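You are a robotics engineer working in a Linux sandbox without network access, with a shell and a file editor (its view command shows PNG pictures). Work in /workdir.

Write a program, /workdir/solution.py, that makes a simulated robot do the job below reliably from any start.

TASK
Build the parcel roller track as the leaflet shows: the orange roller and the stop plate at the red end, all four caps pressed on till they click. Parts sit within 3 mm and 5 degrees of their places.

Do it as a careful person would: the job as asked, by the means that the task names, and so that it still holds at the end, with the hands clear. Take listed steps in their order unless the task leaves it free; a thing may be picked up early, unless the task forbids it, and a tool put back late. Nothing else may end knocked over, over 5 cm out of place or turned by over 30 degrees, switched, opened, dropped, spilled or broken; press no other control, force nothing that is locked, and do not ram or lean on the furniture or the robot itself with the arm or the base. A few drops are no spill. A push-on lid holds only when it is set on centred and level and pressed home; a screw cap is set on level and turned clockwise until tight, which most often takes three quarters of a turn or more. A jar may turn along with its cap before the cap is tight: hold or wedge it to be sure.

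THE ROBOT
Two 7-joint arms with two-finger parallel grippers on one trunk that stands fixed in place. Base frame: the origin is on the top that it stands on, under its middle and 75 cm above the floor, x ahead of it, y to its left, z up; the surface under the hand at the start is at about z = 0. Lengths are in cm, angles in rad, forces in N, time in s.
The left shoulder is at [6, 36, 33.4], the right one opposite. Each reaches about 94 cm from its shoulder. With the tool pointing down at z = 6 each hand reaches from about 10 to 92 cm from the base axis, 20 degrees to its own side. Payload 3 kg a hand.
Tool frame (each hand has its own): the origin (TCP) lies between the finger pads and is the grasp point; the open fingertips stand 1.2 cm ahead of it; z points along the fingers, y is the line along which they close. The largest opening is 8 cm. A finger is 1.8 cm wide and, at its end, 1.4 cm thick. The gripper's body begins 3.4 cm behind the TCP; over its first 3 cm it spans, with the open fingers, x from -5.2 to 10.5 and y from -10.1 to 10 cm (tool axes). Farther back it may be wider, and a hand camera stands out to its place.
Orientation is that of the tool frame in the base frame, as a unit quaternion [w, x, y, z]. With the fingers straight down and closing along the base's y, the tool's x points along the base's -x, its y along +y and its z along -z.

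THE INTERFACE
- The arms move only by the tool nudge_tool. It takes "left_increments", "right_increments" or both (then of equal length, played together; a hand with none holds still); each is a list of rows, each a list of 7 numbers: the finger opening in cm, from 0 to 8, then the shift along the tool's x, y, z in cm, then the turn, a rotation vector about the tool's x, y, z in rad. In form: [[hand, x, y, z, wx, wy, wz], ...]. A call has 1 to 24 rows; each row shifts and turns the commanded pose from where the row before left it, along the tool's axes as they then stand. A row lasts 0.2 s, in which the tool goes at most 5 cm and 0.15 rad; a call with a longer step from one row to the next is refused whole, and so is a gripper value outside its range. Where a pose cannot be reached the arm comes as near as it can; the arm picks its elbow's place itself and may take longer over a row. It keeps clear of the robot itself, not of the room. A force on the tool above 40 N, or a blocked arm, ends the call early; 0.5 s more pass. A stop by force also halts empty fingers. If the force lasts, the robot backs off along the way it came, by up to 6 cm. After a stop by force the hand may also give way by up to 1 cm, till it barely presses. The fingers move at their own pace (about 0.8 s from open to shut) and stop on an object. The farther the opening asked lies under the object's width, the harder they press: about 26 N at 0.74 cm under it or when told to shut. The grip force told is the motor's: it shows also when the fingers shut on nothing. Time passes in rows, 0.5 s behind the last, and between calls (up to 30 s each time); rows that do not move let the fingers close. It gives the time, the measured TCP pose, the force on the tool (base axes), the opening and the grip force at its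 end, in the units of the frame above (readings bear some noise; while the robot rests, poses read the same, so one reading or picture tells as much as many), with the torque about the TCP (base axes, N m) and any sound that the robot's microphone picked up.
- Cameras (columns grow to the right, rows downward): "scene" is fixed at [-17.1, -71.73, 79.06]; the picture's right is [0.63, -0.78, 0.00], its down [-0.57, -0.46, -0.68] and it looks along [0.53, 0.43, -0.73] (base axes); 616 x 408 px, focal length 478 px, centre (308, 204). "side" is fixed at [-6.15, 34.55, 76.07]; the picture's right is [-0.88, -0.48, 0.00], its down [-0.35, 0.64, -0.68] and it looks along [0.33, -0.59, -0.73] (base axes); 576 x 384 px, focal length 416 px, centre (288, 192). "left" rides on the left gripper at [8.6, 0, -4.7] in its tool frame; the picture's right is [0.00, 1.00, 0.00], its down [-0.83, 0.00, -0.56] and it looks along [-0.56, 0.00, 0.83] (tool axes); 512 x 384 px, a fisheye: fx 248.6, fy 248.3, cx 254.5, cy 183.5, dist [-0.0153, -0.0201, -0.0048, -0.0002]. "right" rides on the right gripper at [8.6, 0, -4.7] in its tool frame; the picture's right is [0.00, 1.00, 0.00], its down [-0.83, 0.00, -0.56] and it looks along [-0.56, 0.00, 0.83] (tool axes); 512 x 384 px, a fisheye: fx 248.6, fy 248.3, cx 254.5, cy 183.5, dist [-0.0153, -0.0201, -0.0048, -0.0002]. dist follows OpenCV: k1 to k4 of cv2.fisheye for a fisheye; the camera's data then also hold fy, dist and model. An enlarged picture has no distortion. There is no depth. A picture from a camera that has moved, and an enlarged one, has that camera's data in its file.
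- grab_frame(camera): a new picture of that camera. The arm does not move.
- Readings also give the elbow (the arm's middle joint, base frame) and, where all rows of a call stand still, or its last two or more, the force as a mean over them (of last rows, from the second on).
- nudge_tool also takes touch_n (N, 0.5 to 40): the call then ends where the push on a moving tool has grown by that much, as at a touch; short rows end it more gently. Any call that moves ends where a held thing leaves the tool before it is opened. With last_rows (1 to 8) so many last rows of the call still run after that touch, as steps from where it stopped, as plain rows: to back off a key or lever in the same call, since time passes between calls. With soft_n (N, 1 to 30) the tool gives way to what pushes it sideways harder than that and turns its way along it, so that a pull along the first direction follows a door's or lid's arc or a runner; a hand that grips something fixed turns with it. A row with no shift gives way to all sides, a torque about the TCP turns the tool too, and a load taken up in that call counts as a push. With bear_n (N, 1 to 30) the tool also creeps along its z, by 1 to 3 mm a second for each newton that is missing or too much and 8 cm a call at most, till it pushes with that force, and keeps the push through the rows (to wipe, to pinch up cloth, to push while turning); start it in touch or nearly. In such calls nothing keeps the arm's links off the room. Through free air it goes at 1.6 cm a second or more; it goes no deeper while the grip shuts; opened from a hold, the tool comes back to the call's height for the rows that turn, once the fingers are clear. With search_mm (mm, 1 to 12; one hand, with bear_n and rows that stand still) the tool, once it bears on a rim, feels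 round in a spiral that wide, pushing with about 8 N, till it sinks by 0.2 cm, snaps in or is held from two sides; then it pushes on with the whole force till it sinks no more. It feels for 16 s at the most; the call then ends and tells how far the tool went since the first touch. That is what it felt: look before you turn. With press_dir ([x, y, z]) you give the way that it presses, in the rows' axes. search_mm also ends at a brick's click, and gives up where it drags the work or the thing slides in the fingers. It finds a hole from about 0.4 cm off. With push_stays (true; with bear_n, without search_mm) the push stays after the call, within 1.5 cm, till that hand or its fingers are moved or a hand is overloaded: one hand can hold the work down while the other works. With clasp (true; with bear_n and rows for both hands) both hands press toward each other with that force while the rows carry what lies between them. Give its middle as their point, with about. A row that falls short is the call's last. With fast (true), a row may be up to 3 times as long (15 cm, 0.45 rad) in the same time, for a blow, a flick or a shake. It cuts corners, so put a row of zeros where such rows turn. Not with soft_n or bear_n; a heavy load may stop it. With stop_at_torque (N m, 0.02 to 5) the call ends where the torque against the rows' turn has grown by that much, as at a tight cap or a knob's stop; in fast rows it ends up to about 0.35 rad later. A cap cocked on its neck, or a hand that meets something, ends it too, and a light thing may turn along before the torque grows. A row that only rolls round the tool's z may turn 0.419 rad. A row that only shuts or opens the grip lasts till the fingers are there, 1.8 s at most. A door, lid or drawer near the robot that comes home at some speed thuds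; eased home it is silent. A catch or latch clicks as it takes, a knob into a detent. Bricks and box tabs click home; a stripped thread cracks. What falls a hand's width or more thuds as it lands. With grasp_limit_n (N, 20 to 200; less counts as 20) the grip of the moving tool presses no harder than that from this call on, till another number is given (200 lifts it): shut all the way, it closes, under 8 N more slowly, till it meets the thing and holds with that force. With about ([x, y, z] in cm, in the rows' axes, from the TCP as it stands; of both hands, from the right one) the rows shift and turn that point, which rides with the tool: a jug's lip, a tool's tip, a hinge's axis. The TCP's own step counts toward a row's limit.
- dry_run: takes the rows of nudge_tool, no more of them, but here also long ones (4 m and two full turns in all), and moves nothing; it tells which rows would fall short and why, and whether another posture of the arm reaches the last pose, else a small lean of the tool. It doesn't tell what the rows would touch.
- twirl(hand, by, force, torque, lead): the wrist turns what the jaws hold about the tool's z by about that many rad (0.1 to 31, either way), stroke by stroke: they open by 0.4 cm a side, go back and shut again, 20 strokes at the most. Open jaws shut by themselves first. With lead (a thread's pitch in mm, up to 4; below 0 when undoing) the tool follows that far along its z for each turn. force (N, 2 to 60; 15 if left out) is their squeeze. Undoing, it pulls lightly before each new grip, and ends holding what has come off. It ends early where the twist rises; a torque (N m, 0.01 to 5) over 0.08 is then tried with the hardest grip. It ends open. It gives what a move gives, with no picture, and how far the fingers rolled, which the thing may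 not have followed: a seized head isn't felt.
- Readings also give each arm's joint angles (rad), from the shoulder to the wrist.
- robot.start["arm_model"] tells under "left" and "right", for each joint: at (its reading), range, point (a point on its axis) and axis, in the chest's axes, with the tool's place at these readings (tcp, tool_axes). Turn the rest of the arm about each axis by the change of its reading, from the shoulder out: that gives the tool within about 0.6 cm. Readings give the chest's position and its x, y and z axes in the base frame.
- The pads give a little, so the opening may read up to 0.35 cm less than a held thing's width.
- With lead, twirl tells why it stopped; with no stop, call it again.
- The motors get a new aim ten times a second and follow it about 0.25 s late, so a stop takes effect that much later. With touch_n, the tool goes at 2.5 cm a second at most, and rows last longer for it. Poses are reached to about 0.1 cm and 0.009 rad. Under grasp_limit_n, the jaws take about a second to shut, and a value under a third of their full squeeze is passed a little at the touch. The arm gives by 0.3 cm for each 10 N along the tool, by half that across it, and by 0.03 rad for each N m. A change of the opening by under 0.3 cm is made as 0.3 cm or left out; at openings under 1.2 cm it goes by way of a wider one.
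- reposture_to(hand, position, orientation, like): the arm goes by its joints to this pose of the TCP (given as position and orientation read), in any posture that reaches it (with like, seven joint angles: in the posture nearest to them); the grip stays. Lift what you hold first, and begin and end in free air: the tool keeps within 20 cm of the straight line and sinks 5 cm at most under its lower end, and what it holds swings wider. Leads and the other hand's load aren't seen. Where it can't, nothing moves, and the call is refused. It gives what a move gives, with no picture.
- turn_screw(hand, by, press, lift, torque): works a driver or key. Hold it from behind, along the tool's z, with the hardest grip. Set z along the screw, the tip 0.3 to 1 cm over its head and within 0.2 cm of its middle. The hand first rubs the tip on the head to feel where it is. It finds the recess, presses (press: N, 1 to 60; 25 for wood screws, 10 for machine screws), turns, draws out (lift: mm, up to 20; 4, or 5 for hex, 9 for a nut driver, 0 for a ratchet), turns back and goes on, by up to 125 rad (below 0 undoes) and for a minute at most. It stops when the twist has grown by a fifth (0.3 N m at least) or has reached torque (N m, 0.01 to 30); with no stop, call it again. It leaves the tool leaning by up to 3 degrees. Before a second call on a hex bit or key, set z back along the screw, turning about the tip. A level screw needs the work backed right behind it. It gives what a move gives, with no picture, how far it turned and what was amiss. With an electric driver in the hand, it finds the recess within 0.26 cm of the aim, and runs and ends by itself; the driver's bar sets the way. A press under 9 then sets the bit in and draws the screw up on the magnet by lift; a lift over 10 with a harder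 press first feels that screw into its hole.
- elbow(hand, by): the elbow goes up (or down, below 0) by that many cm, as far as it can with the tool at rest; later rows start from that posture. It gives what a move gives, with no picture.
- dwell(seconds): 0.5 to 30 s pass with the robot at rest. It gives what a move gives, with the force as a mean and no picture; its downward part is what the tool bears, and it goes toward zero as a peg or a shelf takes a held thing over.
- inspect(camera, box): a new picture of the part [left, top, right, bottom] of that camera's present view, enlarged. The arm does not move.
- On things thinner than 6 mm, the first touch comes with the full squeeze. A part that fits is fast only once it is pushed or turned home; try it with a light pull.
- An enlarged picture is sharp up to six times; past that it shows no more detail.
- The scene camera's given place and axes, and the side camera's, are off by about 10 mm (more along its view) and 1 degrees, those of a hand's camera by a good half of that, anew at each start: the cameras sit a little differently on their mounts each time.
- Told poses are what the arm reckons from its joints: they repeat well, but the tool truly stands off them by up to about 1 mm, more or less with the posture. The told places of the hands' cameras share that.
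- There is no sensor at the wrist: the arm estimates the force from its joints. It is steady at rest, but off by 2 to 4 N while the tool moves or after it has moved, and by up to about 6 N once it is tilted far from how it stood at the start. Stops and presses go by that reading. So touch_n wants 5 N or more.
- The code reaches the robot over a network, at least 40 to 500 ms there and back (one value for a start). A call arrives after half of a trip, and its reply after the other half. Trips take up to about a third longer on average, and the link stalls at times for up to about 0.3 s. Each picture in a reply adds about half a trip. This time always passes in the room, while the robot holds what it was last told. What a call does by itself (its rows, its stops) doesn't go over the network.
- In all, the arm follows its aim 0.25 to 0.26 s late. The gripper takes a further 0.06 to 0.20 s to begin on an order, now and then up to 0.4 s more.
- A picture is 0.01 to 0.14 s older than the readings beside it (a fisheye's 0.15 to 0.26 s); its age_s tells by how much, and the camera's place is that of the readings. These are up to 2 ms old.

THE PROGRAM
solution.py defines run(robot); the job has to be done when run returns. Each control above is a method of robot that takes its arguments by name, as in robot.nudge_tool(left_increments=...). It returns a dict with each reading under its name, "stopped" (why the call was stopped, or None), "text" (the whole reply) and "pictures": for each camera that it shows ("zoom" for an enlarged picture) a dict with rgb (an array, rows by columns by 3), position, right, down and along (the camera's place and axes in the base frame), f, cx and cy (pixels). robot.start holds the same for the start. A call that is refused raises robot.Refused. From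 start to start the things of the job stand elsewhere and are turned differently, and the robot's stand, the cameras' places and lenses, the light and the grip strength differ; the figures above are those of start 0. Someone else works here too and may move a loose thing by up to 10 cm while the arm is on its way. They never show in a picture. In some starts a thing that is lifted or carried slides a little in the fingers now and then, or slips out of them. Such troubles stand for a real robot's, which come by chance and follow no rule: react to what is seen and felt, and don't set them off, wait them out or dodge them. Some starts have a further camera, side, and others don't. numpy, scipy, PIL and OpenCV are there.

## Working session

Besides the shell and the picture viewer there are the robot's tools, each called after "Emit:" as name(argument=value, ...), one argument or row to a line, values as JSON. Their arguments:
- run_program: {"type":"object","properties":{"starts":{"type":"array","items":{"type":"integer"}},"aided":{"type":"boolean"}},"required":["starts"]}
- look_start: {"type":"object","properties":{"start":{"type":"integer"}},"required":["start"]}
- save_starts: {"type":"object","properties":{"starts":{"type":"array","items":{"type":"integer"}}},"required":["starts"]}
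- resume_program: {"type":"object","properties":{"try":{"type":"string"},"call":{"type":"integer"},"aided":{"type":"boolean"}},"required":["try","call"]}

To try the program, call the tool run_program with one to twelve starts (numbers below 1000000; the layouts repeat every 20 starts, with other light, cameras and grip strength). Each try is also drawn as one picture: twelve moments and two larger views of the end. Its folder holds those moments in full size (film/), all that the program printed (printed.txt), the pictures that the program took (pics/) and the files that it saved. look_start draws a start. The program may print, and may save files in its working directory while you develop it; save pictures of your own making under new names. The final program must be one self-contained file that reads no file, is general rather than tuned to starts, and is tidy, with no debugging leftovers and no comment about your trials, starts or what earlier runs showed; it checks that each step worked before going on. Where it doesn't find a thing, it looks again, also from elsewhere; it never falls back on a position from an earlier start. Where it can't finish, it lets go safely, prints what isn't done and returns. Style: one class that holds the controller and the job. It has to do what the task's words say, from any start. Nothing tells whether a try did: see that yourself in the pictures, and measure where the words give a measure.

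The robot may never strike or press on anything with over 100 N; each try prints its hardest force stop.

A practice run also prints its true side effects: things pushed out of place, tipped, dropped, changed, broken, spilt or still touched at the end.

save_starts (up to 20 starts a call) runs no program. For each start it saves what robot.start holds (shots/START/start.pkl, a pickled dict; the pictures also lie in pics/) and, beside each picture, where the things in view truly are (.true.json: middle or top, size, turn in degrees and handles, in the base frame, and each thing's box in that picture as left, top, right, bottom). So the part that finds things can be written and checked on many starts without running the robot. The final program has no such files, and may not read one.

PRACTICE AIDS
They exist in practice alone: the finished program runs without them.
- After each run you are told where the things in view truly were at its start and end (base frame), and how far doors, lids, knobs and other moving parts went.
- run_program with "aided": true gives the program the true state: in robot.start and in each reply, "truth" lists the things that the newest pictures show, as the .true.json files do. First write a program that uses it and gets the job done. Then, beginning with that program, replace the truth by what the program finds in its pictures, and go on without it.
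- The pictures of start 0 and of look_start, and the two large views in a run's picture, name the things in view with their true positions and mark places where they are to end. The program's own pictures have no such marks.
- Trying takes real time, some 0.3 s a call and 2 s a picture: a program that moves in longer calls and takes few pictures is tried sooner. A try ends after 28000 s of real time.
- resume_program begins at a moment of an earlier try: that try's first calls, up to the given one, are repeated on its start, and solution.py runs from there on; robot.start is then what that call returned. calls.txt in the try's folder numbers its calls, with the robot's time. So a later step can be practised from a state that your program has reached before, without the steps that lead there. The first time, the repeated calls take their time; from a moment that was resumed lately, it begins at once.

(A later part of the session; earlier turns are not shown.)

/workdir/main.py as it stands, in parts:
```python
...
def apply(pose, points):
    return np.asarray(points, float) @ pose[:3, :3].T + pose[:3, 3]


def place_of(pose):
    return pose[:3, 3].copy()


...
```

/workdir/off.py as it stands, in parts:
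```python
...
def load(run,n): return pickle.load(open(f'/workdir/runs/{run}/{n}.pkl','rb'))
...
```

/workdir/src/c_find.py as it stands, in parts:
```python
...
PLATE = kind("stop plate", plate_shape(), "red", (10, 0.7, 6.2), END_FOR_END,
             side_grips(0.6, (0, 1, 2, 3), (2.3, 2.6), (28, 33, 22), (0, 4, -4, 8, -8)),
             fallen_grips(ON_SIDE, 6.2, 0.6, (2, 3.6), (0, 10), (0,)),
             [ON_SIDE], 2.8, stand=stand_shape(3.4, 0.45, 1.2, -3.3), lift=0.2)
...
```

```bash
cd /workdir && cat src/z_dev.py src/drops.py ed.py tr.sh lg.sh ctx.sh fl.py t12.py
```

```text
# ---- development wrapper
import sys as _sys, pickle as _pk, time as _tm, traceback as _tb
_B=[None]; _TR=[None]
def _f(a,n=2): return '['+' '.join(('%.'+str(n)+'f')%x for x in np.ravel(a))+']'
def _ang(T):
    a=Rotation.from_matrix((T@turn("y",180))[:3,:3]).as_euler("ZYX",degrees=True); return a
def _ps(T): return _f(place_of(T))+_f(_ang(T),0)
def _truth(item):
    T=_TR[0]
    if not T or not hasattr(item,'kind'): return ''
    key={'rail':'rail','guide bar':'bar','blue roller':'blue','orange roller':'orange','stop plate':'stop','ramp':'ramp','cap':'cap'}[item.kind.name]
    T=[t for t in T if key in t['name'] and 'yaw' in t and 'tilt' in t]
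    if not T: return ' T none'
    t=min(T,key=lambda t:np.linalg.norm(t['centre']-place_of(item.pose)))
    return ' T%s y%s t%s'%(t['centre'],t['yaw'],t['tilt'])
class _Robot:
    def __init__(s,r): s.r=r; s.start=r.start; s.Refused=r.Refused; s.n=0; s.rec=[('start',{},{a:b for a,b in r.start.items() if a not in('pictures','truth')})]
    def __getattr__(s,name):
        def call(**k):
            s.n+=1
            try: out=getattr(s.r,name)(**k)
            except s.Refused as e: print('  #%d REFUSED'%s.n,name,str(e)[:200]); s.rec.append((name,k,str(e))); raise
            s.rec.append((name,k,{a:b for a,b in out.items() if a not in('pictures','truth')})); s.last=out
            if out.get('truth'): T=out['truth']; _TR[0]=T['things'] if isinstance(T,dict) else T
            if name=='dry_run':
                if 'every row is in reach' not in out['text']: print('  #%d dry'%s.n,out['text'][:260].replace('\n',' '))
            elif name not in('grab_frame','inspect','dwell'):
                ex=[l for l in out['text'].split('\n') if not l.startswith(('left','right_','right joints','chest','clock','stops so far'))]
                ex=' '.join(ex).replace('the force on the tool changed by as much as was asked','TOUCH').split('; the commanded')[0]
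                arm=_B[0].arm; d=arm.side; p=_B[0].pose_of.__func__(Record(reading=out),arm)
                print('  #%d %.0fs %s%s F%s op%.2f J%s %s'%(s.n,out['clock'],d[0].upper(),_ps(p),_f(out[d+'_contact_force'],0),out[d+'_opening'],_f(out[d+'_joint angles'],1),ex[:300]))
            return out
        return call
def _wrap(name,after):
    f=getattr(TrackBuilder,name,None)
    if f is None: return
    def g(s,*a,**k):
        t=_tm.process_time(); _FITS.clear()
        try: r=f(s,*a,**k)
        except RuntimeError as e:
            if not getattr(e,'told',0): print('!!',name,'#%d'%s.robot.n,e,' '.join(_FITS[-6:])); e.told=1
            raise
        m=after(s,r,*a)
        if m is not None: print(name,m,'(%.1fs)'%(_tm.process_time()-t) if _tm.process_time()-t>1.5 else '')
        return r
    setattr(TrackBuilder,name,g)
_FITS=[]; _LAST=['']; _fit=fit
def fit(*a,**k):
    r=_fit(*a,**k); _LAST[0]='%.2f/%d'%(r.support,r.merit); _FITS.append(_LAST[0]); return r
def _pp(p): return '%s%s y%.1f t%.1f'%(p.kind.name if hasattr(p,'kind') else '',_f(place_of(p.pose)),heading(p.pose),np.degrees(np.arccos(np.clip(p.pose[2,2],-1,1))))
def _plan(s,r,*a): return 'NONE' if r is None else '%s %s cost %.1f take%s put%s hold%s'%(r.take.arm.side,_pp(r.take.part),r.cost,_ps(r.take.hand),_ps(r.put.hand),_ps(r.take.grip.hold))+(' meet%s %s'%(_ps(r.meeting@r.take.grip.hold),_ps(r.meeting@r.taking)) if r.meeting is not None else '')
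_wrap('calibrate_on',lambda s,r,*a:' '.join(_FITS[-6:])+_pp(Record(pose=r[0]))+' mount'+_f(step_of(s.arm.mount),3))
_wrap('set_up',lambda s,r,*a:'missing %s leaflet '%[k.name for k in KINDS if s.missing(k)]+(_pp(s.leaflet) if s.leaflet else 'NONE')+'; '+'; '.join(_pp(p) for p in s.parts))
_wrap('survey',lambda s,r,*a:'missing %s open %d'%([k.name for k in KINDS if s.missing(k)],len(s.open_steps())))
_wrap('forget',lambda s,r,p:_sys._getframe(2).f_code.co_name+' '+_pp(p)+' '+_LAST[0]); _wrap('push_along',lambda s,r,*a:str(r)); _wrap('press_home',lambda s,r,*a:str(r))
_wrap('find_fallen',lambda s,r,v,k,*a:'%s %s %s'%(k.name,r,_pp(s.parts[-1])+_truth(s.parts[-1]) if r else ''))
_wrap('locate_track',lambda s,r,*a:' '.join(_FITS)+' '+_pp(Record(pose=r)))
_wrap('locate_held',lambda s,r,*a:' '.join(_FITS[-3:])+' '+_pp(s.held)+' slid'+_f(place_of(s.arm.planned.hold@s.arm.grip))+_f(np.degrees(step_of(s.arm.planned.hold@s.arm.grip)[3:]),1)+_truth(s.held))
_wrap('workable_plan',_plan); _wrap('plan_handover',_plan)
_wrap('pick',lambda s,r,p:'%s %s %s'%(r,' '.join(_FITS),_truth(p.part)))
for _n in ('thread','slot_in'): _wrap(_n,lambda s,r,seat,*a:'%s h%s'%(r,_f(s.ends_over(seat))))
_wrap('press_from_above',lambda s,r,*a:'h%.2f %s'%(r,s.sounds))
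_wrap('put_on_pin',lambda s,r,seat,*a:'%s h%.2f %s'%(r,s.height_over(seat),s.sounds))
_wrap('seated',lambda s,r,p,seat,*a:'%s %s %s%s'%(r,' '.join(_FITS),_pp(p),_truth(p)))
for _n in ('travel','align','place','do_step','set_down','recover','hand_over','attempt','put_away','close_on'): _wrap(_n,lambda *a:None)
_SNAP=[]; _look=TrackBuilder.look
def look(s,*a,**k):
    a=[list(x) for x in a]; v=_look(s,*a,**k); a=a[0] if a else None; out=s.robot.last; A=s.arm
    _SNAP.append(dict(n=s.robot.n,why=_sys._getframe(1).f_code.co_name,pic={c:b for c,b in list(out['pictures'].values())[0].items() if c!='rgb'},box=a,hand=s.hand,opening=s.opening,mount=A.mount,white=A.white,offset=A.offset,side=A.side,
        bed=None if s.bed is None else s.bed.pose.copy(),leaflet=None if s.leaflet is None else s.leaflet.pose.copy(),grip=None if A.grip is None else A.grip.copy(),
        parts=[(p.kind.name,p.pose.copy(),'held' if p is s.held else 'placed' if any(p is t.part for t in s.steps) else 'loose') for p in s.parts],stands=[(k.name,t.pose.copy()) for t in s.stands for k in KINDS if k.stand is t.shape],truth=[(t['name'],list(t['centre']),t.get('yaw'),t.get('tilt')) for t in _TR[0] or [] if 'centre' in t]))
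    return v
TrackBuilder.look=look
def _scenario(b): b.build()
#SCENARIO
def run(robot):
    real=_sys.stdout; _sys.stdout=open('log.txt','w',buffering=1); R=_Robot(robot); b=TrackBuilder(R); _B[0]=b; t=_tm.time()
    try: _scenario(b)
    except Exception: _tb.print_exc(file=_sys.stdout)
    print('cpu %.0f real %.0f'%(_tm.process_time(),_tm.time()-t))
    _pk.dump(_SNAP,open('snap.pkl','wb'))
    _pk.dump([(n,k,o if isinstance(o,str) else {a:b for a,b in o.items() if a!='pictures'}) for n,k,o in R.rec],open('calls.pkl','wb'))
    _sys.stdout=real
    print('done',sum(s.part is not None for s in b.steps),'/15',*[l[3:60].strip()+';' for l in open('log.txt') if l.startswith(('!!','Stop','Trace'))][:8])
def _scenario(b):
    rng=np.random.default_rng(int(abs(b.robot.start['right_position'][0])*1000)+SALT)
    todo=KINDS_TO_DROP(rng); print('drops',todo)      # (kind, caller, fraction)
    orig=b.nudge
    def nudge(steps,**o):
        who=_sys._getframe(2).f_code.co_name
        hit=[t for t in todo if b.held is not None and t[0]==b.held.kind.name][:1]
        if hit and hit[0][1]==who and len(steps)>3:
            todo.remove(hit[0]); name,_,share=hit[0]; cut=max(0,int((len(steps)-3)*share)); arm=b.arm
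            r=rows(arm,steps[:cut+2][-24:]); 
            if cut+2>24: orig(steps[:cut+2-24])
            for row in r[arm.side+'_increments'][-3:]: row[0]=min(8,b.opening+0.6)
            b.take_reading(b.robot.nudge_tool(**r,**o)); print('DROP',who,_pp(b.held))
            orig([REST]); raise RuntimeError("the part slipped in the fingers")
        return orig(steps,**o)
    b.nudge=nudge
    if PUSH:
        plan_for=b.plan_for; state=[0]
        def pf(parts,goal):
            if parts[0].kind is BAR and state[0]==0: state[0]=1; return None
            if parts[0].kind is BAR and state[0]==1:
                state[0]=2; part=[p for p in parts if p.stray][0]; keep=b.usable_grips
                b.usable_grips=lambda p,g:keep(p,[x for x in g if abs(x.hold[0,3])>12.5]); r=b.plan_regrip(part,goal); b.usable_grips=keep; return r
            return plan_for(parts,goal)
        b.plan_for=pf
    b.build()
def sub(p,*pairs):
    p='/workdir/src/'+p+'.py'; s=open(p).read()
    for a,b in pairs:
        assert s.count(a)==1,(p,a,s.count(a)); s=s.replace(a,b)
    open(p,'w').write(s)
def between(p,a,b,new):
    p='/workdir/src/'+p+'.py'; s=open(p).read(); i=s.index(a); j=s.index(b,i+1); open(p,'w').write(s[:i]+new+s[j:])
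#!/bin/bash
# tr.sh run : trouble lines only
grep -E '^(DROP|!!|forget|survey|find_fallen|press_home|push_along|cpu|plan_handover [lr]|The track|Not done|Stopped|Trace)' runs/$1/log.txt | grep -v 'the part slipped in the fingers\|forget attempt' | sed -E 's/ \([0-9.]+s\)//; s/ hold\[.*//' | cut -c1-${W:-150} | uniq | head -${N:-40}
#!/bin/bash
# lg.sh run [from-pattern] : vision/summary lines only
awk -v p="${2:-.}" '$0~p{f=1} f' runs/$1/log.txt | grep -v "^  #" | cut -c1-${W:-200}
#!/bin/bash
# ctx.sh run : context round the troubles
grep -n -B${B:-7} -A${A:-1} -m${M:-4} '^!!' runs/$1/log.txt | grep -v "^--" | sed -E 's/ J\[[^]]*\]//; s/^[0-9]+[-:]//' | cut -c1-${W:-230}
exec(open('/workdir/ob.py').read())
def groups(run):
    S=snaps(run); L=[s for s in S.values()]; G=[]
    calls=pickle.load(open(f'/workdir/runs/{run}/calls.pkl','rb'))
    for i,s in enumerate(L):
        if s['why']=='close_up' and not any(st=='held' for _,_,st in s['parts']):
            if G and s['n']-G[-1][-1]['n']<9 and L[i-1] is G[-1][-1] and len(G[-1])<3: G[-1].append(s)
            else: G.append([s])
    return S,G
def crop(v,p,half=3.2,size=250,g=.6):
    c=project(v,[p])[0]; r=half*v.focal[0]/np.linalg.norm(place_of(v.pose)-p); k=size/(2*r)
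    M=np.array([[k,0,size/2-k*c[0]],[0,k,size/2-k*c[1]]]); return cv2.warpAffine(np.clip((v.rgb/255)**g*255,0,255).astype(np.uint8),M,(size,size),flags=cv2.INTER_CUBIC)
exec(open('/workdir/ob.py').read())
def replay(run,kindname,maxn=99):
    S=snaps(run); N=sorted(S); out=[]
    for i,n in enumerate(N):
        s=S[n]
        if s['why']!='locate_held' or not any(k==kindname and st=='held' for k,p,st in s['parts']): continue
        V=[sv(s)]+[sv(S[m]) for m in N[i+1:i+3] if S[m]['why']=='close_up']
        b=builder(s); part=[p for p in b.parts if p.state=='held'][0]; A=b.arm; A.held=part; A.grip=s['grip']
        if not out: g0=s['grip']; h=inverse(g0); pitch=Rotation.from_matrix((h@turn('y',180))[:3,:3]).as_euler('ZYX',degrees=True)[1]
        part.pose=s["hand"]@A.grip; A.planned=Record(hold=inverse(g0),take=inverse(g0),pitch=pitch)
        class B(TrackBuilder):
            hand=s['hand']; opening=s['opening']
        b.__class__=B; it=iter(V); b.look=lambda *a:next(it); b.close_up=lambda *a:next(it)
        try: b.locate_held()
        except Exception as e: print(n,e); continue
        key=kindname.split()[0] if kindname!='guide bar' else 'bar'
        t=min([t for t in S[N[i+1]]['truth'] if key in t[0]],key=lambda t:np.linalg.norm(t[1]-place_of(part.pose)))
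        ch=step_of(A.planned.hold@A.grip)
        print(run[4:],n,'err',(place_of(part.pose)-t[1]).round(2),'tilt est %.1f true %s'%(np.degrees(np.arccos(part.pose[2,2])),t[3]),'slid',ch[:3].round(2),np.degrees(ch[3:]).round(1)); out.append(n)
        if len(out)>=maxn: break
if __name__=='__main__':
    replay('025_start4','stop plate',12)
    for k in (0,1,2,5): replay('025_start%d'%k,'stop plate',2)
```

```bash
cd /workdir && ls runs | tail -8; for s in 15 16 17 18; do echo == $s; N=22 W=130 ./tr.sh 029_start$s; done; cat ob.py vt.py | head -70
```

```text
028_start11
028_start12
028_start13
028_start14
029_start15
029_start16
029_start17
029_start18
== 15
DROP align rail[18.10 -23.73 9.51] y90.4 t0.5
find_fallen rail True rail[19.03 -22.87 2.81] y90.3 t0.2 T[19.1, -22.8, 2.8] y-90.0 t0
survey missing [] open 15
DROP travel rail[19.84 -24.06 10.82] y90.5 t0.2
find_fallen rail True rail[19.12 -23.31 2.80] y90.1 t0.4 T[19.2, -23.3, 2.8] y-90.0 t0
survey missing [] open 15
DROP lower guide bar[17.62 -24.07 8.73] y90.2 t0.2
forget survey rail[17.64 -24.14 2.83] y-89.6 t0.2 0.04/-489 
find_fallen guide bar False 
find_fallen rail False 
find_fallen guide bar False 
find_fallen rail False 
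survey missing ['guide bar', 'rail'] open 7
find_fallen guide bar False 
find_fallen rail True rail[29.62 -23.83 2.08] y-89.7 t96.8 T[29.5, -24.1, 2.8] y-90.0 t0
find_fallen guide bar True guide bar[14.81 -20.41 1.60] y-89.7 t36.1 T[17.8, -24.0, 5.3] y-90.0 t0
survey missing [] open 7
push_along False 
!! attempt #734 there is no way to take the part 
forget survey guide bar[14.81 -20.41 1.60] y-89.7 t36.1 0.79/267 
find_fallen guide bar False 
find_fallen rail False 
== 16
DROP align rail[18.28 -23.84 9.52] y90.0 t0.7
find_fallen rail True rail[19.75 -23.51 2.76] y89.9 t0.2 T[19.7, -23.6, 2.8] y-90.0 t0
survey missing [] open 15
DROP travel rail[19.74 -23.45 8.93] y90.3 t0.2
find_fallen rail True rail[19.78 -23.44 2.76] y90.4 t0.4 T[19.8, -23.6, 2.8] y-90.0 t0
survey missing [] open 15
!! place #523 the part does not go into its seat 0.91/117 0.91/115 0.91/117 0.91/117 0.91/115 0.90/117
find_fallen stop plate True stop plate[40.35 -13.36 3.87] y-90.2 t0.4 T[40.3, -13.5, 3.9] y0.0 t0
survey missing [] open 7
DROP lower guide bar[17.71 -23.89 7.89] y89.7 t0.5
forget survey rail[17.74 -23.86 2.74] y-90.0 t0.2 0.03/-523 
find_fallen guide bar False 
find_fallen rail False 
find_fallen guide bar False 
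find_fallen rail False 
survey missing ['guide bar', 'rail'] open 7
!! travel #785 there is no free way 
!! travel #786 there is no free way 
!! travel #787 there is no free way 
!! travel #788 there is no free way 
!! travel #789 there is no free way 
!! travel #790 there is no free way 
== 17
DROP align rail[18.80 -23.86 9.87] y89.6 t0.4
forget survey blue roller[22.25 -58.47 2.08] y-0.1 t0.0 0.97/338 
find_fallen rail True rail[19.42 -23.83 2.82] y89.6 t0.1 T[19.4, -23.9, 2.8] y-90.0 t0
find_fallen blue roller True blue roller[22.42 -58.41 2.12] y179.8 t0.8 T[22.4, -58.6, 2.1] y-90.0 t90
survey missing [] open 15
DROP travel rail[19.83 -23.86 10.83] y89.8 t0.2
find_fallen rail True rail[21.90 -23.84 2.09] y89.4 t88.9 T[21.9, -24.0, 2.1] y-90.0 t90
survey missing [] open 15
plan_handover right rail[21.90 -23.84 2.09] y89.4 t88.9 cost 5.8 take[21.95 -17.32 3.36][89 25 -1] put[27.18 -2.60 2.84][180 29 0]
forget set_down rail[25.83 -2.60 1.98] y180.0 t0.0 0.97/259 
forget survey blue roller[22.42 -58.41 2.12] y179.8 t0.8 0.95/325 
find_fallen rail True rail[25.72 -2.52 2.04] y179.8 t0.3 T[25.7, -2.7, 2.0] y180.0 t0
find_fallen blue roller True blue roller[22.41 -58.40 2.14] y-0.2 t1.0 T[22.4, -58.6, 2.1] y-90.0 t90
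survey missing [] open 15
find_fallen rail True rail[29.72 1.42 2.01] y179.7 t0.2 T[29.7, 1.3, 2.0] y0.0 t0
survey missing [] open 15
DROP align guide bar[18.72 -23.91 9.63] y89.3 t0.2
forget survey stop plate[23.53 -35.46 4.50] y179.8 t0.2 0.39/-36 
forget survey blue roller[23.56 -23.86 3.28] y179.8 t0.2 0.80/194 
forget survey rail[17.70 -23.84 2.80] y-90.2 t0.2 0.01/-650 
find_fallen stop plate True stop plate[23.63 -35.47 4.53] y-0.1 t0.5 T[23.6, -35.6, 4.5] y-90.0 t0
find_fallen guide bar True guide bar[19.43 -23.26 7.13] y-90.1 t7.5 T[19.5, -23.4, 7.1] y90.0 t8
== 18
DROP travel rail[29.64 -14.58 10.80] y134.9 t0.3
forget survey stop plate[40.34 -13.43 3.94] y90.2 t0.0 0.68/182 
forget survey cap[34.86 -9.86 1.49] y-0.2 t0.0 0.45/-23 
forget survey cap[34.86 -15.39 1.49] y-0.3 t0.0 0.62/20 
find_fallen stop plate True stop plate[40.30 -13.35 4.01] y-90.1 t0.2 T[40.3, -13.5, 3.9] y0.0 t0
find_fallen rail True rail[32.29 -9.48 5.29] y-35.2 t99.9 T[32.3, -9.6, 5.2] y-35.0 t80
find_fallen cap True cap[34.83 -15.35 1.56] y-132.4 t2.0 T[34.8, -15.5, 1.5] y-90.0 t0
find_fallen cap True cap[34.79 -9.78 1.79] y-150.8 t0.6 T[34.8, -10.0, 1.5] y-90.0 t0
survey missing [] open 15
plan_handover left rail[32.29 -9.48 5.29] y-35.2 t99.9 cost 3.7 take[33.80 -10.75 6.76][-31 10 10] put[17.77 -20.50 3.94][90 36 0]
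DROP travel rail[34.21 -3.39 23.28] y10.8 t52.4
forget survey stop plate[40.30 -13.35 4.01] y-90.1 t0.2 0.05/-355 
forget survey cap[34.83 -15.35 1.56] y-132.4 t2.0 0.06/-112 
find_fallen stop plate True stop plate[37.31 -18.48 2.20] y-71.6 t93.1 T[37.3, -18.6, 2.1] y-88.0 t93
find_fallen rail True rail[31.64 -4.74 1.40] y-179.7 t89.8 T[31.6, -4.9, 1.3] y0.0 t90
find_fallen cap True cap[34.83 -15.39 0.95] y96.9 t32.1 T[34.8, -15.5, 1.5] y-90.0 t0
survey missing [] open 15
plan_handover left rail[31.64 -4.74 1.40] y-179.7 t89.8 cost 4.2 take[33.92 -4.73 2.67][0 25 0] put[17.77 -20.50 3.94][90 36 0]
!! travel #299 there is no free way 
!! travel #313 there is no free way 
Stopped: there is no free way
!! travel #327 there is no free way 
import pickle,sys,glob,os,time
exec(open('/workdir/vt.py').read().replace("open('/workdir/src/c_find.py').read())","open('/workdir/src/c_find.py').read()+open('/workdir/src/d_job.py').read())"))
class Fake:
    Refused=KeyError
    def __init__(s,k=0): s.start=pickle.load(open(f'/workdir/shots/{k}/start.pkl','rb'))
def builder(s):
    b=TrackBuilder(Fake()); b.arm.mount=s['mount']; b.arm.white=s['white']; bed=s['bed']; b.bed=thing(BED.shape,bed)
    b.steps=steps_of_leaflet(-1)
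    b.stands=[thing(KN[k].stand,p) for k,p in s.get('stands',[])]; b.leaflet=thing(LEAFLET.shape,s['leaflet']); b.parts=sthings(s)[1:]
    for p in b.parts:
        if p.state=='placed': min([t for t in b.steps if t.kind is p.kind],key=lambda t:np.linalg.norm(place_of(bed@t.seat)-place_of(p.pose))).part=p
    return b
def margin(h):
    a=h[:3,2]; t=place_of(h)-21*a-np.array([6,-36,33.4]); l=t@a; s=np.linalg.norm(t-l*a); return np.hypot(s-8.8,l)-21.3
def ps(T): return '%s%s'%(np.round(place_of(T),1),np.round(Rotation.from_matrix((T@turn('y',180))[:3,:3]).as_euler('ZYX',degrees=True)))
import pickle,glob,os,sys,time
exec(open('/workdir/src/a_geo.py').read()+open('/workdir/src/b_vis.py').read()+open('/workdir/src/c_find.py').read())
np.set_printoptions(precision=3,suppress=True,linewidth=200)
def ld(run,n,mount=np.eye(4),white=None,op=8):
    p=pickle.load(open(f'/workdir/runs/{run}/{n}.pkl','rb')); H=np.eye(4); H[:3,3],H[:3,:3]=p['right_pose']
    return make_view(p,H,op,mount,white)
def tr(run,n): return pickle.load(open(f'/workdir/runs/{run}/{n}.truth','rb'))
def show(view,bodies,others=(),sc=1,col=(255,0,255),gam=.7):
    im=cv2.resize(np.clip((view.rgb/255)**gam*255,0,255).astype(np.uint8),None,fx=sc,fy=sc,interpolation=cv2.INTER_CUBIC)
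    for b in bodies:
        e=visible_edges(view,[b],[o for o in others if o is not b],5000)
        for u,v in (e.pixels+.5)*sc-.5: im[int(round(v)),int(round(u))]=col
    return im
def save(name,ims,cols):
    h=max(i.shape[0] for i in ims);w=max(i.shape[1] for i in ims); M=np.zeros((h*((len(ims)+cols-1)//cols),w*cols,3),np.uint8)
    for k,i in enumerate(ims): M[k//cols*h:k//cols*h+i.shape[0],k%cols*w:k%cols*w+i.shape[1]]=i
    cv2.imwrite('/workdir/v/'+name+'.png',M[:,:,::-1])
RUNS=['012_start%d'%i for i in (2,3,4,5,7,8,9,10,11,12)]+['011_start1']
BP=shift(23.6,-24,1.4)@turn('z',-90)
import json
from PIL import Image
def lp(n,run='015_start0'):
    p=json.load(open(f'/workdir/runs/{run}/pics/{n}.json')); p['rgb']=np.array(Image.open(f'/workdir/runs/{run}/pics/{n}.png').convert('RGB')); return p
KN={k.name:k for k in (RAIL,BAR,BLUE_ROLLER,ORANGE_ROLLER,PLATE,RAMP,CAP)}
def snaps(run):
    S=pickle.load(open(f'/workdir/runs/{run}/snap.pkl','rb')); F=sorted(f for f in glob.glob(f'/workdir/runs/{run}/pics/*.png') if '/000_' not in f)
    F.sort(key=lambda f:int(os.path.basename(f).split('_')[0]))
    assert 0<=len(F)-len(S)<=1,(len(F),len(S))
    for s,f in zip(S,F): s['file']=f
    return {s['n']:s for s in S}
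def sv(s,mount=None):
    p=dict(s['pic']); p['rgb']=np.array(Image.open(s['file']).convert('RGB')); return make_view(p,Record(mount=s['mount'] if mount is None else mount,white=s['white'],offset=s.get('offset',np.eye(4))),s['hand'],s['opening'])
def sthings(s):
    T=[thing(KN[k].shape,p,kind=KN[k],state=st,stray=False) for k,p,st in s['parts']]
    return [thing(BED.shape,s['bed'],kind=BED,state='bed')]+T
```

```bash
cd /workdir && awk '/#28[0-9] |#29[0-9] |#30[0-3] /' runs/029_start18/log.txt | cut -c1-330
```

```text
  #281 392s R[39.81 -6.96 32.10][-2 25 51] F[-2 2 -2] op3.14 J[-0.3 -0.4 0.7 2.5 1.3 1.3 -0.1] 
  #282 395s R[38.45 -2.27 28.57][-2 25 51] F[-3 4 -0] op3.14 J[-0.3 -0.3 0.8 2.5 1.4 1.2 -0.1] 
  #283 396s R[38.44 -2.29 28.55][-2 25 52] F[-4 4 -0] op1.39 J[-0.3 -0.3 0.8 2.5 1.4 1.2 -0.1] 
  #284 397s L[34.45 1.91 28.89][168 17 48] F[-0 -0 1] op4.56 J[2.1 -0.6 -1.5 2.4 -2.9 -0.3 -0.1] 
  #285 399s L[34.14 6.49 32.69][168 17 48] F[-1 0 1] op4.56 J[1.8 -0.6 -1.3 2.4 -2.7 -0.5 -0.2] 
  #286 dry left hand would fall short: row 2, 3, 4, 5, 6 (row 2: joint 5, 6 at its end (1 is at the shoulder); short by 1.5 cm and 0.105 rad; another posture of the arm reaches the last pose)
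  #287 dry left hand would fall short: row 3, 4, 5, 6 (row 3: joint 5, 6 at its end (1 is at the shoulder); short by 8.8 cm and 0.663 rad; another posture of the arm reaches the last pose)
  #288 dry left hand would fall short: row 3, 4, 5, 6 (row 3: joint 5, 6 at its end (1 is at the shoulder); short by 10.2 cm and 0.768 rad; another posture of the arm reaches the last pose)
  #289 dry left hand would fall short: row 1 (row 1: joint 5, 6 at its end (1 is at the shoulder); short by 4.1 cm and 0.0 rad; another posture of the arm reaches the last pose)
  #290 dry left hand would fall short: row 1 (row 1: joint 5, 6 at its end (1 is at the shoulder); short by 1.4 cm and 0.017 rad; another posture of the arm reaches the last pose)
  #291 dry left hand would fall short: row 1 (row 1: joint 5, 6 at its end (1 is at the shoulder); short by 2.1 cm and 0.0 rad; another posture of the arm reaches the last pose)
  #292 401s L[34.14 6.48 32.71][168 17 48] F[-2 1 -0] op4.56 J[1.7 -0.4 -1.3 2.5 -2.4 -0.5 -0.6] 
  #293 dry left hand would fall short: row 2, 3, 4, 5, 6 (row 2: joint 5, 6 at its end (1 is at the shoulder); short by 1.5 cm and 0.105 rad; another posture of the arm reaches the last pose)
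  #294 dry left hand would fall short: row 3, 4, 5, 6 (row 3: joint 5, 6 at its end (1 is at the shoulder); short by 8.4 cm and 0.628 rad; another posture of the arm reaches the last pose)
  #295 dry left hand would fall short: row 3, 4, 5, 6 (row 3: joint 5, 6 at its end (1 is at the shoulder); short by 10.2 cm and 0.768 rad; another posture of the arm reaches the last pose)
  #296 dry left hand would fall short: row 1 (row 1: joint 5, 6 at its end (1 is at the shoulder); short by 4.1 cm and 0.0 rad; another posture of the arm reaches the last pose)
  #297 dry left hand would fall short: row 1 (row 1: joint 5, 6 at its end (1 is at the shoulder); short by 1.4 cm and 0.017 rad; another posture of the arm reaches the last pose)
  #298 dry left hand would fall short: row 1 (row 1: joint 5, 6 at its end (1 is at the shoulder); short by 2.1 cm and 0.0 rad; another posture of the arm reaches the last pose)
  #299 402s L[34.13 6.49 32.70][168 17 48] F[-2 1 0] op4.56 J[1.6 -0.4 -1.2 2.5 -2.3 -0.6 -0.7] 
!! travel #299 there is no free way 
  #300 dry left hand would fall short: row 2, 3, 4, 5, 6 (row 2: joint 5, 6 at its end (1 is at the shoulder); short by 1.5 cm and 0.105 rad; another posture of the arm reaches the last pose)
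  #301 dry left hand would fall short: row 3, 4, 5, 6 (row 3: joint 5, 6 at its end (1 is at the shoulder); short by 8.4 cm and 0.628 rad; another posture of the arm reaches the last pose)
  #302 dry left hand would fall short: row 3, 4, 5, 6 (row 3: joint 5, 6 at its end (1 is at the shoulder); short by 10.2 cm and 0.768 rad; another posture of the arm reaches the last pose)
  #303 dry left hand would fall short: row 1 (row 1: joint 5, 6 at its end (1 is at the shoulder); short by 4.1 cm and 0.0 rad; another posture of the arm reaches the last pose)
```

```bash
cd /workdir && awk '/#43[6-9] |#44[0-9] |#45[0-9] |#46[0-9] /{f=1} /#472 /{f=0} f' runs/029_start16/log.txt | sed -E 's/ J\[[^]]*\]//' | cut -c1-220 | head -40; python - <<'P'
import pickle,glob
n=0
for f in sorted(glob.glob('runs/02[6-9]*/calls.pkl')):
    for name,k,o in pickle.load(open(f,'rb')):
        if name=='nudge_tool' and isinstance(o,dict) and 'out of reach' in o['text']:
            print(f,[l for l in o['text'].split('\n') if 'reach' in l]); n+=1
            break
P
```

```text
  #436 552s R[40.21 -11.24 12.37][87 33 -5] F[1 0 -0] op1.79 
  #439 555s R[40.39 -11.27 9.88][87 33 -5] F[3 1 -1] op1.79 
  #440 558s R[40.39 -11.22 6.34][87 33 -5] F[5 1 0] op1.79 
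  #441 558s R[40.19 -11.21 6.32][88 33 -4] F[-3 0 1] op0.61 
  #442 560s R[40.33 -11.12 8.81][87 33 -5] F[2 0 0] op0.61 
pick True   T[40.5, -13.5, 6.4] y0.0 t4 
  #444 566s R[25.91 -35.59 11.15][0 33 -0] F[0 -1 1] op0.61 
locate_held 0.90/112 0.91/114 0.93/127 stop plate[23.61 -35.44 8.51] y0.5 t6.2 slid[-0.12 0.16 -0.10][0.0 -6.3 0.2] T[23.6, -35.6, 8.6] y-90.0 t0 
locate_track 0.91/365 0.91/361 0.93/509 [23.62 -23.84 1.36] y-89.8 t0.3 
  #449 570s R[26.28 -35.60 10.11][0 39 -0] F[2 -1 2] op0.61 
  #450 574s R[26.23 -35.62 7.49][-0 40 0] F[1 -0 3] op0.61 stopped in row 12 (right hand): TOUCH
locate_held 0.93/125 0.93/125 0.91/121 stop plate[23.57 -35.46 5.33] y-0.2 t8.9 slid[-0.22 0.13 0.08][-0.0 1.8 0.2] T[23.5, -35.6, 5.4] y-90.0 t9 
slot_in False h[1.62 0.11] 
  #455 579s R[25.93 -35.49 11.04][0 31 0] F[2 -2 2] op0.61 
locate_held 0.86/99 0.86/99 0.89/117 stop plate[23.64 -35.33 8.44] y0.3 t8.3 slid[-0.21 0.15 0.02][0.0 -6.6 0.2] T[23.6, -35.5, 8.5] y-90.0 t0 
locate_track 0.93/382 0.93/384 0.93/502 [23.64 -23.84 1.41] y-89.8 t0.3 
  #460 584s R[26.48 -35.61 10.01][-0 40 -1] F[1 -0 1] op0.61 
  #461 587s R[26.44 -35.62 7.46][-0 40 -0] F[2 -1 1] op0.61 stopped in row 11 (right hand): TOUCH
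locate_held 0.91/117 0.91/117 0.89/115 stop plate[23.75 -35.47 5.35] y0.1 t7.3 slid[-0.24 0.14 0.13][-0.0 0.4 0.1] T[23.8, -35.6, 5.3] y-90.0 t9 
slot_in False h[1.44 0.21] (1.5s)
  #466 593s R[26.28 -35.55 11.04][0 33 0] F[1 -1 0] op0.61 
locate_held 0.86/99 0.88/135 0.90/119 stop plate[23.92 -35.42 8.58] y0.2 t1.9 slid[-0.20 0.13 0.09][-0.0 1.7 0.1] T[23.9, -35.6, 8.6] y-90.0 t2 
locate_track 0.93/365 0.93/358 0.97/496 [23.64 -23.84 1.37] y-89.9 t0.3 
  #471 597s R[26.19 -35.54 10.27][-0 31 -0] F[0 -1 2] op0.61 
runs/027_start9/calls.pkl ['right hand out of reach, approached as far as the arm can: row 4 (row 4: joint 4 at its end (1 is at the shoulder); short by 0.0 cm and 0.0 rad)']
```

```bash
cd /workdir && awk '/#471 /{f=1} /#524 /{f=0} f' runs/029_start16/log.txt | sed -E 's/ J\[[^]]*\]//' | grep -v locate_track | cut -c1-200 | head -40; python - <<'P'
import pickle
C=pickle.load(open('runs/027_start9/calls.pkl','rb'))
for i,(name,k,o) in enumerate(C):
    if name=='nudge_tool' and isinstance(o,dict) and 'out of reach' in o['text']: print(i,o['text'][-500:]); break
for i,(name,k,o) in enumerate(C):
    if name=='nudge_tool' and isinstance(o,dict) and o['stopped']: print(i,[l for l in o['text'].split('\n') if 'stopped' in l]); break
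P
```

```text
  #471 597s R[26.19 -35.54 10.27][-0 31 -0] F[0 -1 2] op0.61 
  #472 598s R[26.25 -35.44 10.27][-0 31 -0] F[0 -1 1] op0.61 
  #473 599s R[26.21 -35.40 9.78][0 32 0] F[1 -1 5] op0.61 stopped in row 3 (right hand): TOUCH
locate_held 0.91/119 0.92/121 0.82/92 stop plate[23.85 -35.23 7.31] y0.3 t1.1 slid[-0.25 0.16 0.13][-0.0 0.1 0.3] T[23.9, -35.4, 7.3] y-90.0 t0 
slot_in False h[2.71 2.94] 
  #478 604s R[26.38 -35.45 11.02][0 33 0] F[1 -2 0] op0.61 
locate_held 0.86/108 0.87/103 0.89/115 stop plate[24.02 -35.29 8.46] y0.2 t6.5 slid[-0.18 0.16 -0.01][0.0 -6.6 0.2] T[24.0, -35.5, 8.6] y-90.0 t1 
  #483 609s R[26.44 -35.79 9.98][-0 39 -0] F[1 -2 1] op0.61 
  #484 610s R[26.50 -35.71 10.00][-0 40 -0] F[1 -1 2] op0.61 
  #485 612s R[26.49 -35.66 7.45][-0 40 -0] F[1 -1 2] op0.61 stopped in row 12 (right hand): TOUCH
locate_held 0.91/119 0.91/119 0.88/113 stop plate[23.77 -35.51 5.23] y0.2 t1.5 slid[-0.24 0.14 0.00][0.0 -5.8 0.5] T[23.8, -35.7, 5.3] y-90.0 t9 
slot_in False h[0.86 0.64] 
  #490 618s R[26.43 -35.80 10.85][-1 39 -0] F[2 0 2] op0.61 
locate_held 0.88/111 0.92/150 0.88/109 stop plate[23.83 -35.62 8.60] y-0.3 t7.1 slid[-0.22 0.17 0.06][-0.0 1.4 0.0] T[23.8, -35.8, 8.7] y-90.0 t7 
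  #495 623s R[26.23 -35.62 10.22][0 32 0] F[1 -1 -0] op0.61 
  #496 625s R[26.20 -35.62 8.58][0 32 0] F[0 -1 3] op0.61 stopped in row 8 (right hand): TOUCH
locate_held 0.95/130 0.94/160 0.92/124 stop plate[23.95 -35.47 6.07] y0.1 t0.1 slid[-0.15 0.15 0.08][0.0 1.1 0.0] T[23.9, -35.6, 6.1] y-90.0 t0 
slot_in False h[1.60 1.63] 
  #501 630s R[26.16 -35.60 11.14][-0 32 -0] F[1 -1 0] op0.61 
locate_held 0.87/105 0.88/106 0.90/119 stop plate[23.89 -35.44 8.50] y0.2 t7.8 slid[-0.14 0.17 -0.03][0.0 -6.7 0.2] T[23.9, -35.6, 8.6] y-90.0 t0 
  #506 635s R[26.56 -35.38 9.96][-0 40 -0] F[0 -1 1] op0.61 
  #507 637s R[26.53 -35.43 8.55][-0 40 0] F[2 -1 2] op0.61 stopped in row 6 (right hand): TOUCH
locate_held 0.95/128 0.95/128 0.95/131 stop plate[23.92 -35.24 6.28] y0.3 t0.8 slid[-0.14 0.17 -0.03][0.0 -6.5 0.5] T[23.9, -35.4, 6.4] y-90.0 t8 
slot_in False h[1.85 1.76] 
  #512 642s R[26.51 -35.39 10.92][-0 40 -0] F[1 -0 2] op0.61 
locate_held 0.87/109 0.89/110 0.90/119 stop plate[23.96 -35.26 8.74] y-0.1 t7.6 slid[-0.12 0.12 0.09][0.0 0.9 0.1] T[23.9, -35.4, 8.7] y-90.0 t7 
  #517 647s R[26.25 -35.75 10.19][0 32 -0] F[0 -1 0] op0.61 
  #518 648s R[26.24 -35.79 9.78][0 32 -0] F[0 -1 2] op0.61 stopped in row 3 (right hand): TOUCH
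locate_held 0.91/117 0.91/115 0.90/117 stop plate[23.97 -35.66 7.28] y0.3 t1.0 slid[-0.13 0.14 0.08][-0.0 -0.3 0.1] T[24.0, -35.8, 7.3] y-90.0 t1 
slot_in False h[2.68 2.89] 
  #523 652s R[26.24 -35.81 11.05][0 33 0] F[1 -1 -0] op0.61 
!! place #523 the part does not go into its seat 0.91/117 0.91/115 0.91/117 0.91/117 0.91/115 0.90/117
forget attempt stop plate[23.94 -35.67 8.59] y0.2 t0.0 0.90/117 
stop plate: the part does not go into its seat
466  39.2
right_joint angles: [-0.119, -0.054, 0.052, 3.032, -0.042, 0.974, -0.04]
right_elbow: [12.49, -36.28, 65.41]
right hand out of reach, approached as far as the arm can: row 4 (row 4: joint 4 at its end (1 is at the shoulder); short by 0.0 cm and 0.0 rad)
right joints allow a turn about the tool's z of: [0.524, 0.0]
the right tool went since the first touch: [-0.04, -0.03, -0.26]
chest position: [0.01, -0.0, 33.39]
chest axes: [[1.0, 0.0, 0.0001], [0.0, 1.0, -0.0001], [-0.0001, 0.0001, 1.0]]
195 ["stopped in row 14 (right hand): the force on the tool changed by as much as was asked; the commanded pose now lies on the row's line, as far along as the tool got"]
```

```bash
cd /workdir && for r in $(ls runs | grep -E '^02[4-9]'); do [ -f runs/$r/log.txt ] && grep -m1 -E '^locate_held.*stop plate' runs/$r/log.txt | sed -E "s/^locate_held/$r/; s/stop plate//; s/ \([0-9.]+s\)//" | cut -c1-170; grep -m1 -E '^workable_plan.*stop plate' runs/$r/log.txt | sed -E 's/.*(hold.*)/    \1/; s/ \([0-9.]+s\)//'; done | paste - - | cut -c1-220
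```

```text
024_start1 0.84/97 0.84/93 0.69/90 [23.31 -35.30 8.55] y-0.2 t0.2 slid[-0.11 0.19 0.03][-0.0 0.2 0.1] T[23.3, -35.5, 8.6] y-90.0 t0 	    hold[2.16 0.00 2.55][0 33 0]
025_start0 0.99/122 0.95/111 0.96/199 [23.64 -35.82 8.40] y0.1 t0.5 slid[0.09 -0.09 -0.14][0.0 0.5 0.0] T[23.6, -35.7, 8.5] y-90.0 t0 	    hold[2.16 0.00 2.55][0 33 0]
025_start1 0.84/88 0.84/78 0.74/101 [23.31 -35.43 8.56] y-0.1 t0.7 slid[-0.17 0.15 0.05][-0.0 -0.7 -0.1] T[23.3, -35.6, 8.6] y-90.0 t0 	    hold[2.16 0.00 2.55][0 33 0]
025_start2 0.96/112 0.98/121 0.78/119 [23.29 -35.63 8.82] y0.4 t2.4 slid[-0.19 -0.07 0.18][0.2 2.5 0.4] T[23.5, -35.6, 8.7] y-90.0 t0 	    hold[2.16 0.00 2.55][0 33 0]
025_start4 1.00/94 1.00/94 0.92/123 [23.42 -35.39 8.52] y-0.4 t3.7 slid[-0.09 0.10 -0.22][0.0 -3.8 -0.3] T[23.4, -35.5, 8.7] y-90.0 t1 	    hold[2.16 0.00 2.55][0 33 0]
025_start5 0.96/87 1.00/91 0.95/130 [23.41 -35.27 8.74] y-0.3 t0.9 slid[-0.08 0.13 0.03][-0.0 0.5 -0.2] T[23.4, -35.4, 8.8] y-90.0 t0 	    hold[2.16 0.00 2.55][0 33 0]
026_start2 0.87/173 0.54/5 0.74/81 [23.38 -35.57 8.72] y0.2 t1.2 slid[-0.06 0.00 0.04][-0.0 0.6 0.0] T[23.5, -35.6, 8.7] y-90.0 t1 	    hold[2.16 0.00 2.55][0 33 0]
026_start3 0.75/61 0.84/116 0.92/111 [24.16 -35.71 8.64] y0.8 t0.5 slid[0.20 0.10 -0.05][0.0 0.4 0.2] T[24.1, -35.7, 8.6] y-89.0 t0 	    hold[2.16 0.00 2.55][0 33 0]
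027_start10 0.87/106 0.89/146 0.83/98 [23.43 -35.55 8.69] y0.2 t0.6 slid[-0.11 0.05 0.03][-0.0 0.3 0.0] T[23.5, -35.6, 8.6] y-90.0 t1 	    hold[2.16 0.00 2.55][0 33 0]
027_start4 0.85/117 0.86/119 0.86/90 [23.50 -35.37 8.57] y-0.5 t0.4 slid[-0.07 0.05 -0.11][0.0 0.1 -0.3] T[23.5, -35.5, 8.5] y-90.0 t0 	    hold[2.16 0.00 2.55][0 33 0]
027_start6 0.84/70 0.94/126 0.81/68 [23.62 -35.56 8.60] y0.1 t0.4 slid[-0.03 0.02 -0.02][0.0 0.2 0.2] T[23.6, -35.6, 8.6] y-90.0 t0 	    hold[2.16 0.00 2.55][0 33 0]
027_start7 0.80/116 0.46/-30 0.77/97 [23.74 -35.78 8.48] y-0.3 t1.2 slid[0.10 -0.09 -0.02][-0.0 -1.4 -0.4] T[23.7, -35.7, 8.4] y-90.0 t0 	    hold[2.16 0.00 2.55][0 33 0]
027_start8 0.85/151 0.89/191 0.85/153 [23.22 -35.41 8.60] y-0.2 t0.4 slid[-0.16 0.07 0.00][-0.0 0.0 -0.1] T[23.3, -35.5, 8.6] y-90.0 t0 	    hold[2.16 0.00 2.55][0 33 0]
027_start9 0.82/74 0.77/89 0.76/69 [23.74 -35.56 8.70] y0.3 t0.3 slid[0.06 0.03 0.05][-0.0 -0.1 0.0] T[23.6, -35.6, 8.7] y-90.0 t0 	    hold[2.16 0.00 2.55][0 33 0]
028_start11 0.96/411 0.96/411 0.96/411 [35.56 -27.44 8.51] y55.9 t83.3 slid[-0.02 0.04 -0.05][0.0 -0.2 -0.1] T[35.7, -27.4, 8.5] y-86.0 t84	    hold[2.16 0.00 2.55][0 33 0]
028_start12 0.92/428 0.92/424 0.93/430 [37.46 -11.81 9.05] y-74.2 t84.2 slid[-0.02 0.04 0.07][-0.0 -0.4 -0.3] T[37.5, -11.7, 9.1] y0.0 t84	    hold[2.16 0.00 2.55][0 33 0]
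028_start13 0.88/101 0.53/10 0.89/103 [23.67 -35.75 8.68] y-0.0 t0.6 slid[0.07 -0.13 0.08][0.0 -0.6 -0.0] T[23.7, -35.6, 8.6] y-90.0 t1 	    hold[2.16 0.00 2.55][0 33 0]
028_start14 0.89/105 0.65/50 0.84/96 [24.12 -35.82 7.60] y-0.1 t0.6 slid[0.53 -0.07 -0.94][-0.0 -0.5 -0.2] T[24.2, -35.8, 7.6] y-90.0 t1 	    hold[2.16 0.00 2.55][0 33 0]
029_start15 0.75/89 0.75/86 0.79/86 [23.67 -35.64 8.54] y0.4 t0.7 slid[0.06 0.04 -0.12][0.0 0.6 0.1] T[23.7, -35.6, 8.6] y-90.0 t0 	    hold[2.16 0.00 2.55][0 33 0]
029_start16 0.90/112 0.91/114 0.93/127 [23.61 -35.44 8.51] y0.5 t6.2 slid[-0.12 0.16 -0.10][0.0 -6.3 0.2] T[23.6, -35.6, 8.6] y-90.0 t0 	    hold[2.16 0.00 2.55][0 33 0]
029_start17 0.94/153 0.94/151 0.91/122 [23.49 -35.46 8.45] y-0.0 t0.1 slid[-0.08 0.12 -0.01][-0.0 -0.0 -0.2] T[23.5, -35.6, 8.4] y-90.0 t0 	    hold[2.16 0.00 2.55][0 33 0]
```

```bash
cd /workdir && cat > t22.py <<'P'
exec(open('/workdir/ob.py').read())
# angles (deg) under which the camera sees the plate's cross edges, for each grip
cam=np.array([8.6,0,-4.7])
pts={'far top':(-4.97,3.07),'near top':(4.97,3.07),'tab top':(6.4,-0.44),'tab bot':(6.4,-1.4),'near bot':(4.97,-3.1)}
for g in PLATE.grips:
    if not np.allclose(g.take,g.hold): continue
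    c=apply(g.hold,cam); side=np.sign(c[0])
    out=[]
    for n,(x,z) in {'A top':(-4.97,3.07),'A tab t':(-6.4,-.44),'A tab b':(-6.4,-1.4),'A bot':(-4.97,-3.1),'B top':(4.97,3.07),'B tab t':(6.4,-.44),'B tab b':(6.4,-1.4),'B bot':(4.97,-3.1)}.items():
        out.append('%s %.1f'%(n,np.degrees(np.arctan2(x-c[0],c[2]-z))))
    print(place_of(g.hold).round(1),g.pitch,'cam',c.round(1),'|',', '.join(out))
P
python t22.py | awk 'NR%2==1 || 1' | head -30
```

```text
[0.1 0.  2.6] 28 cam [-5.2  0.  10.8] | A top 2.1, A tab t -5.9, A tab b -5.4, A bot 1.1, B top 53.1, B tab t 46.1, B tab b 43.8, B bot 36.4
[0.2 0.  2.6] 33 cam [-4.5  0.  11.2] | A top -3.4, A tab t -9.3, A tab b -8.6, A bot -1.9, B top 49.4, B tab t 43.1, B tab b 40.9, B bot 33.5
[0.1 0.  2.6] 22 cam [-6.1  0.  10.2] | A top 9.1, A tab t -1.6, A tab b -1.5, A bot 4.9, B top 57.4, B tab t 49.7, B tab b 47.2, B bot 39.9
[0.1 0.  2.9] 28 cam [-5.2  0.  11.1] | A top 2.0, A tab t -5.7, A tab b -5.3, A bot 1.1, B top 52.0, B tab t 45.4, B tab b 43.1, B bot 35.8
[0.2 0.  2.9] 33 cam [-4.5  0.  11.5] | A top -3.3, A tab t -9.1, A tab b -8.4, A bot -1.9, B top 48.4, B tab t 42.4, B tab b 40.2, B bot 33.0
[0.1 0.  2.9] 22 cam [-6.1  0.  10.5] | A top 8.7, A tab t -1.6, A tab b -1.4, A bot 4.8, B top 56.3, B tab t 48.9, B tab b 46.5, B bot 39.2
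[1.1 0.  2.6] 28 cam [-4.2  0.  10.8] | A top -5.4, A tab t -10.9, A tab b -10.1, A bot -3.0, B top 50.2, B tab t 43.6, B tab b 41.2, B bot 33.6
[1.2 0.  2.6] 33 cam [-3.5  0.  11.2] | A top -10.3, A tab t -14.1, A tab b -13.0, A bot -5.9, B top 46.2, B tab t 40.4, B tab b 38.2, B bot 30.6
[1.1 0.  2.6] 22 cam [-5.1  0.  10.2] | A top 1.1, A tab t -7.0, A tab b -6.4, A bot 0.6, B top 54.9, B tab t 47.3, B tab b 44.9, B bot 37.2
[1.1 0.  2.9] 28 cam [-4.2  0.  11.1] | A top -5.2, A tab t -10.6, A tab b -9.8, A bot -2.9, B top 49.1, B tab t 42.8, B tab b 40.5, B bot 33.1
[1.2 0.  2.9] 33 cam [-3.5  0.  11.5] | A top -10.0, A tab t -13.7, A tab b -12.7, A bot -5.8, B top 45.2, B tab t 39.7, B tab b 37.5, B bot 30.1
[1.1 0.  2.9] 22 cam [-5.1  0.  10.5] | A top 1.0, A tab t -6.8, A tab b -6.3, A bot 0.6, B top 53.7, B tab t 46.5, B tab b 44.1, B bot 36.6
[2.1 0.  2.6] 28 cam [-3.2  0.  10.8] | A top -12.6, A tab t -15.7, A tab b -14.5, A bot -7.1, B top 46.9, B tab t 40.8, B tab b 38.4, B bot 30.7
[2.2 0.  2.6] 33 cam [-2.5  0.  11.2] | A top -17.0, A tab t -18.6, A tab b -17.3, A bot -9.9, B top 42.6, B tab t 37.4, B tab b 35.3, B bot 27.6
[2.1 0.  2.6] 22 cam [-4.1  0.  10.2] | A top -7.0, A tab t -12.2, A tab b -11.3, A bot -3.8, B top 52.0, B tab t 44.7, B tab b 42.3, B bot 34.4
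[2.1 0.  2.9] 28 cam [-3.2  0.  11.1] | A top -12.2, A tab t -15.3, A tab b -14.2, A bot -6.9, B top 45.8, B tab t 40.0, B tab b 37.8, B bot 30.1
[2.2 0.  2.9] 33 cam [-2.5  0.  11.5] | A top -16.4, A tab t -18.2, A tab b -16.9, A bot -9.7, B top 41.6, B tab t 36.7, B tab b 34.6, B bot 27.1
[2.1 0.  2.9] 22 cam [-4.1  0.  10.5] | A top -6.7, A tab t -11.9, A tab b -11.0, A bot -3.7, B top 50.8, B tab t 43.9, B tab b 41.5, B bot 33.8
[3.1 0.  2.6] 28 cam [-2.2  0.  10.8] | A top -19.5, A tab t -20.4, A tab b -18.9, A bot -11.1, B top 43.2, B tab t 37.7, B tab b 35.4, B bot 27.5
[3.2 0.  2.6] 33 cam [-1.5  0.  11.2] | A top -23.2, A tab t -22.9, A tab b -21.3, A bot -13.7, B top 38.5, B tab t 34.2, B tab b 32.1, B bot 24.3
[3.1 0.  2.6] 22 cam [-3.1  0.  10.2] | A top -14.8, A tab t -17.3, A tab b -15.9, A bot -8.0, B top 48.7, B tab t 41.9, B tab b 39.4, B bot 31.3
[3.1 0.  2.9] 28 cam [-2.2  0.  11.1] | A top -18.8, A tab t -19.9, A tab b -18.4, A bot -10.9, B top 42.1, B tab t 37.0, B tab b 34.8, B bot 27.0
[3.2 0.  2.9] 33 cam [-1.5  0.  11.5] | A top -22.5, A tab t -22.4, A tab b -20.9, A bot -13.4, B top 37.5, B tab t 33.5, B tab b 31.5, B bot 23.9
[3.1 0.  2.9] 22 cam [-3.1  0.  10.5] | A top -14.2, A tab t -16.8, A tab b -15.5, A bot -7.9, B top 47.5, B tab t 41.1, B tab b 38.7, B bot 30.8
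```

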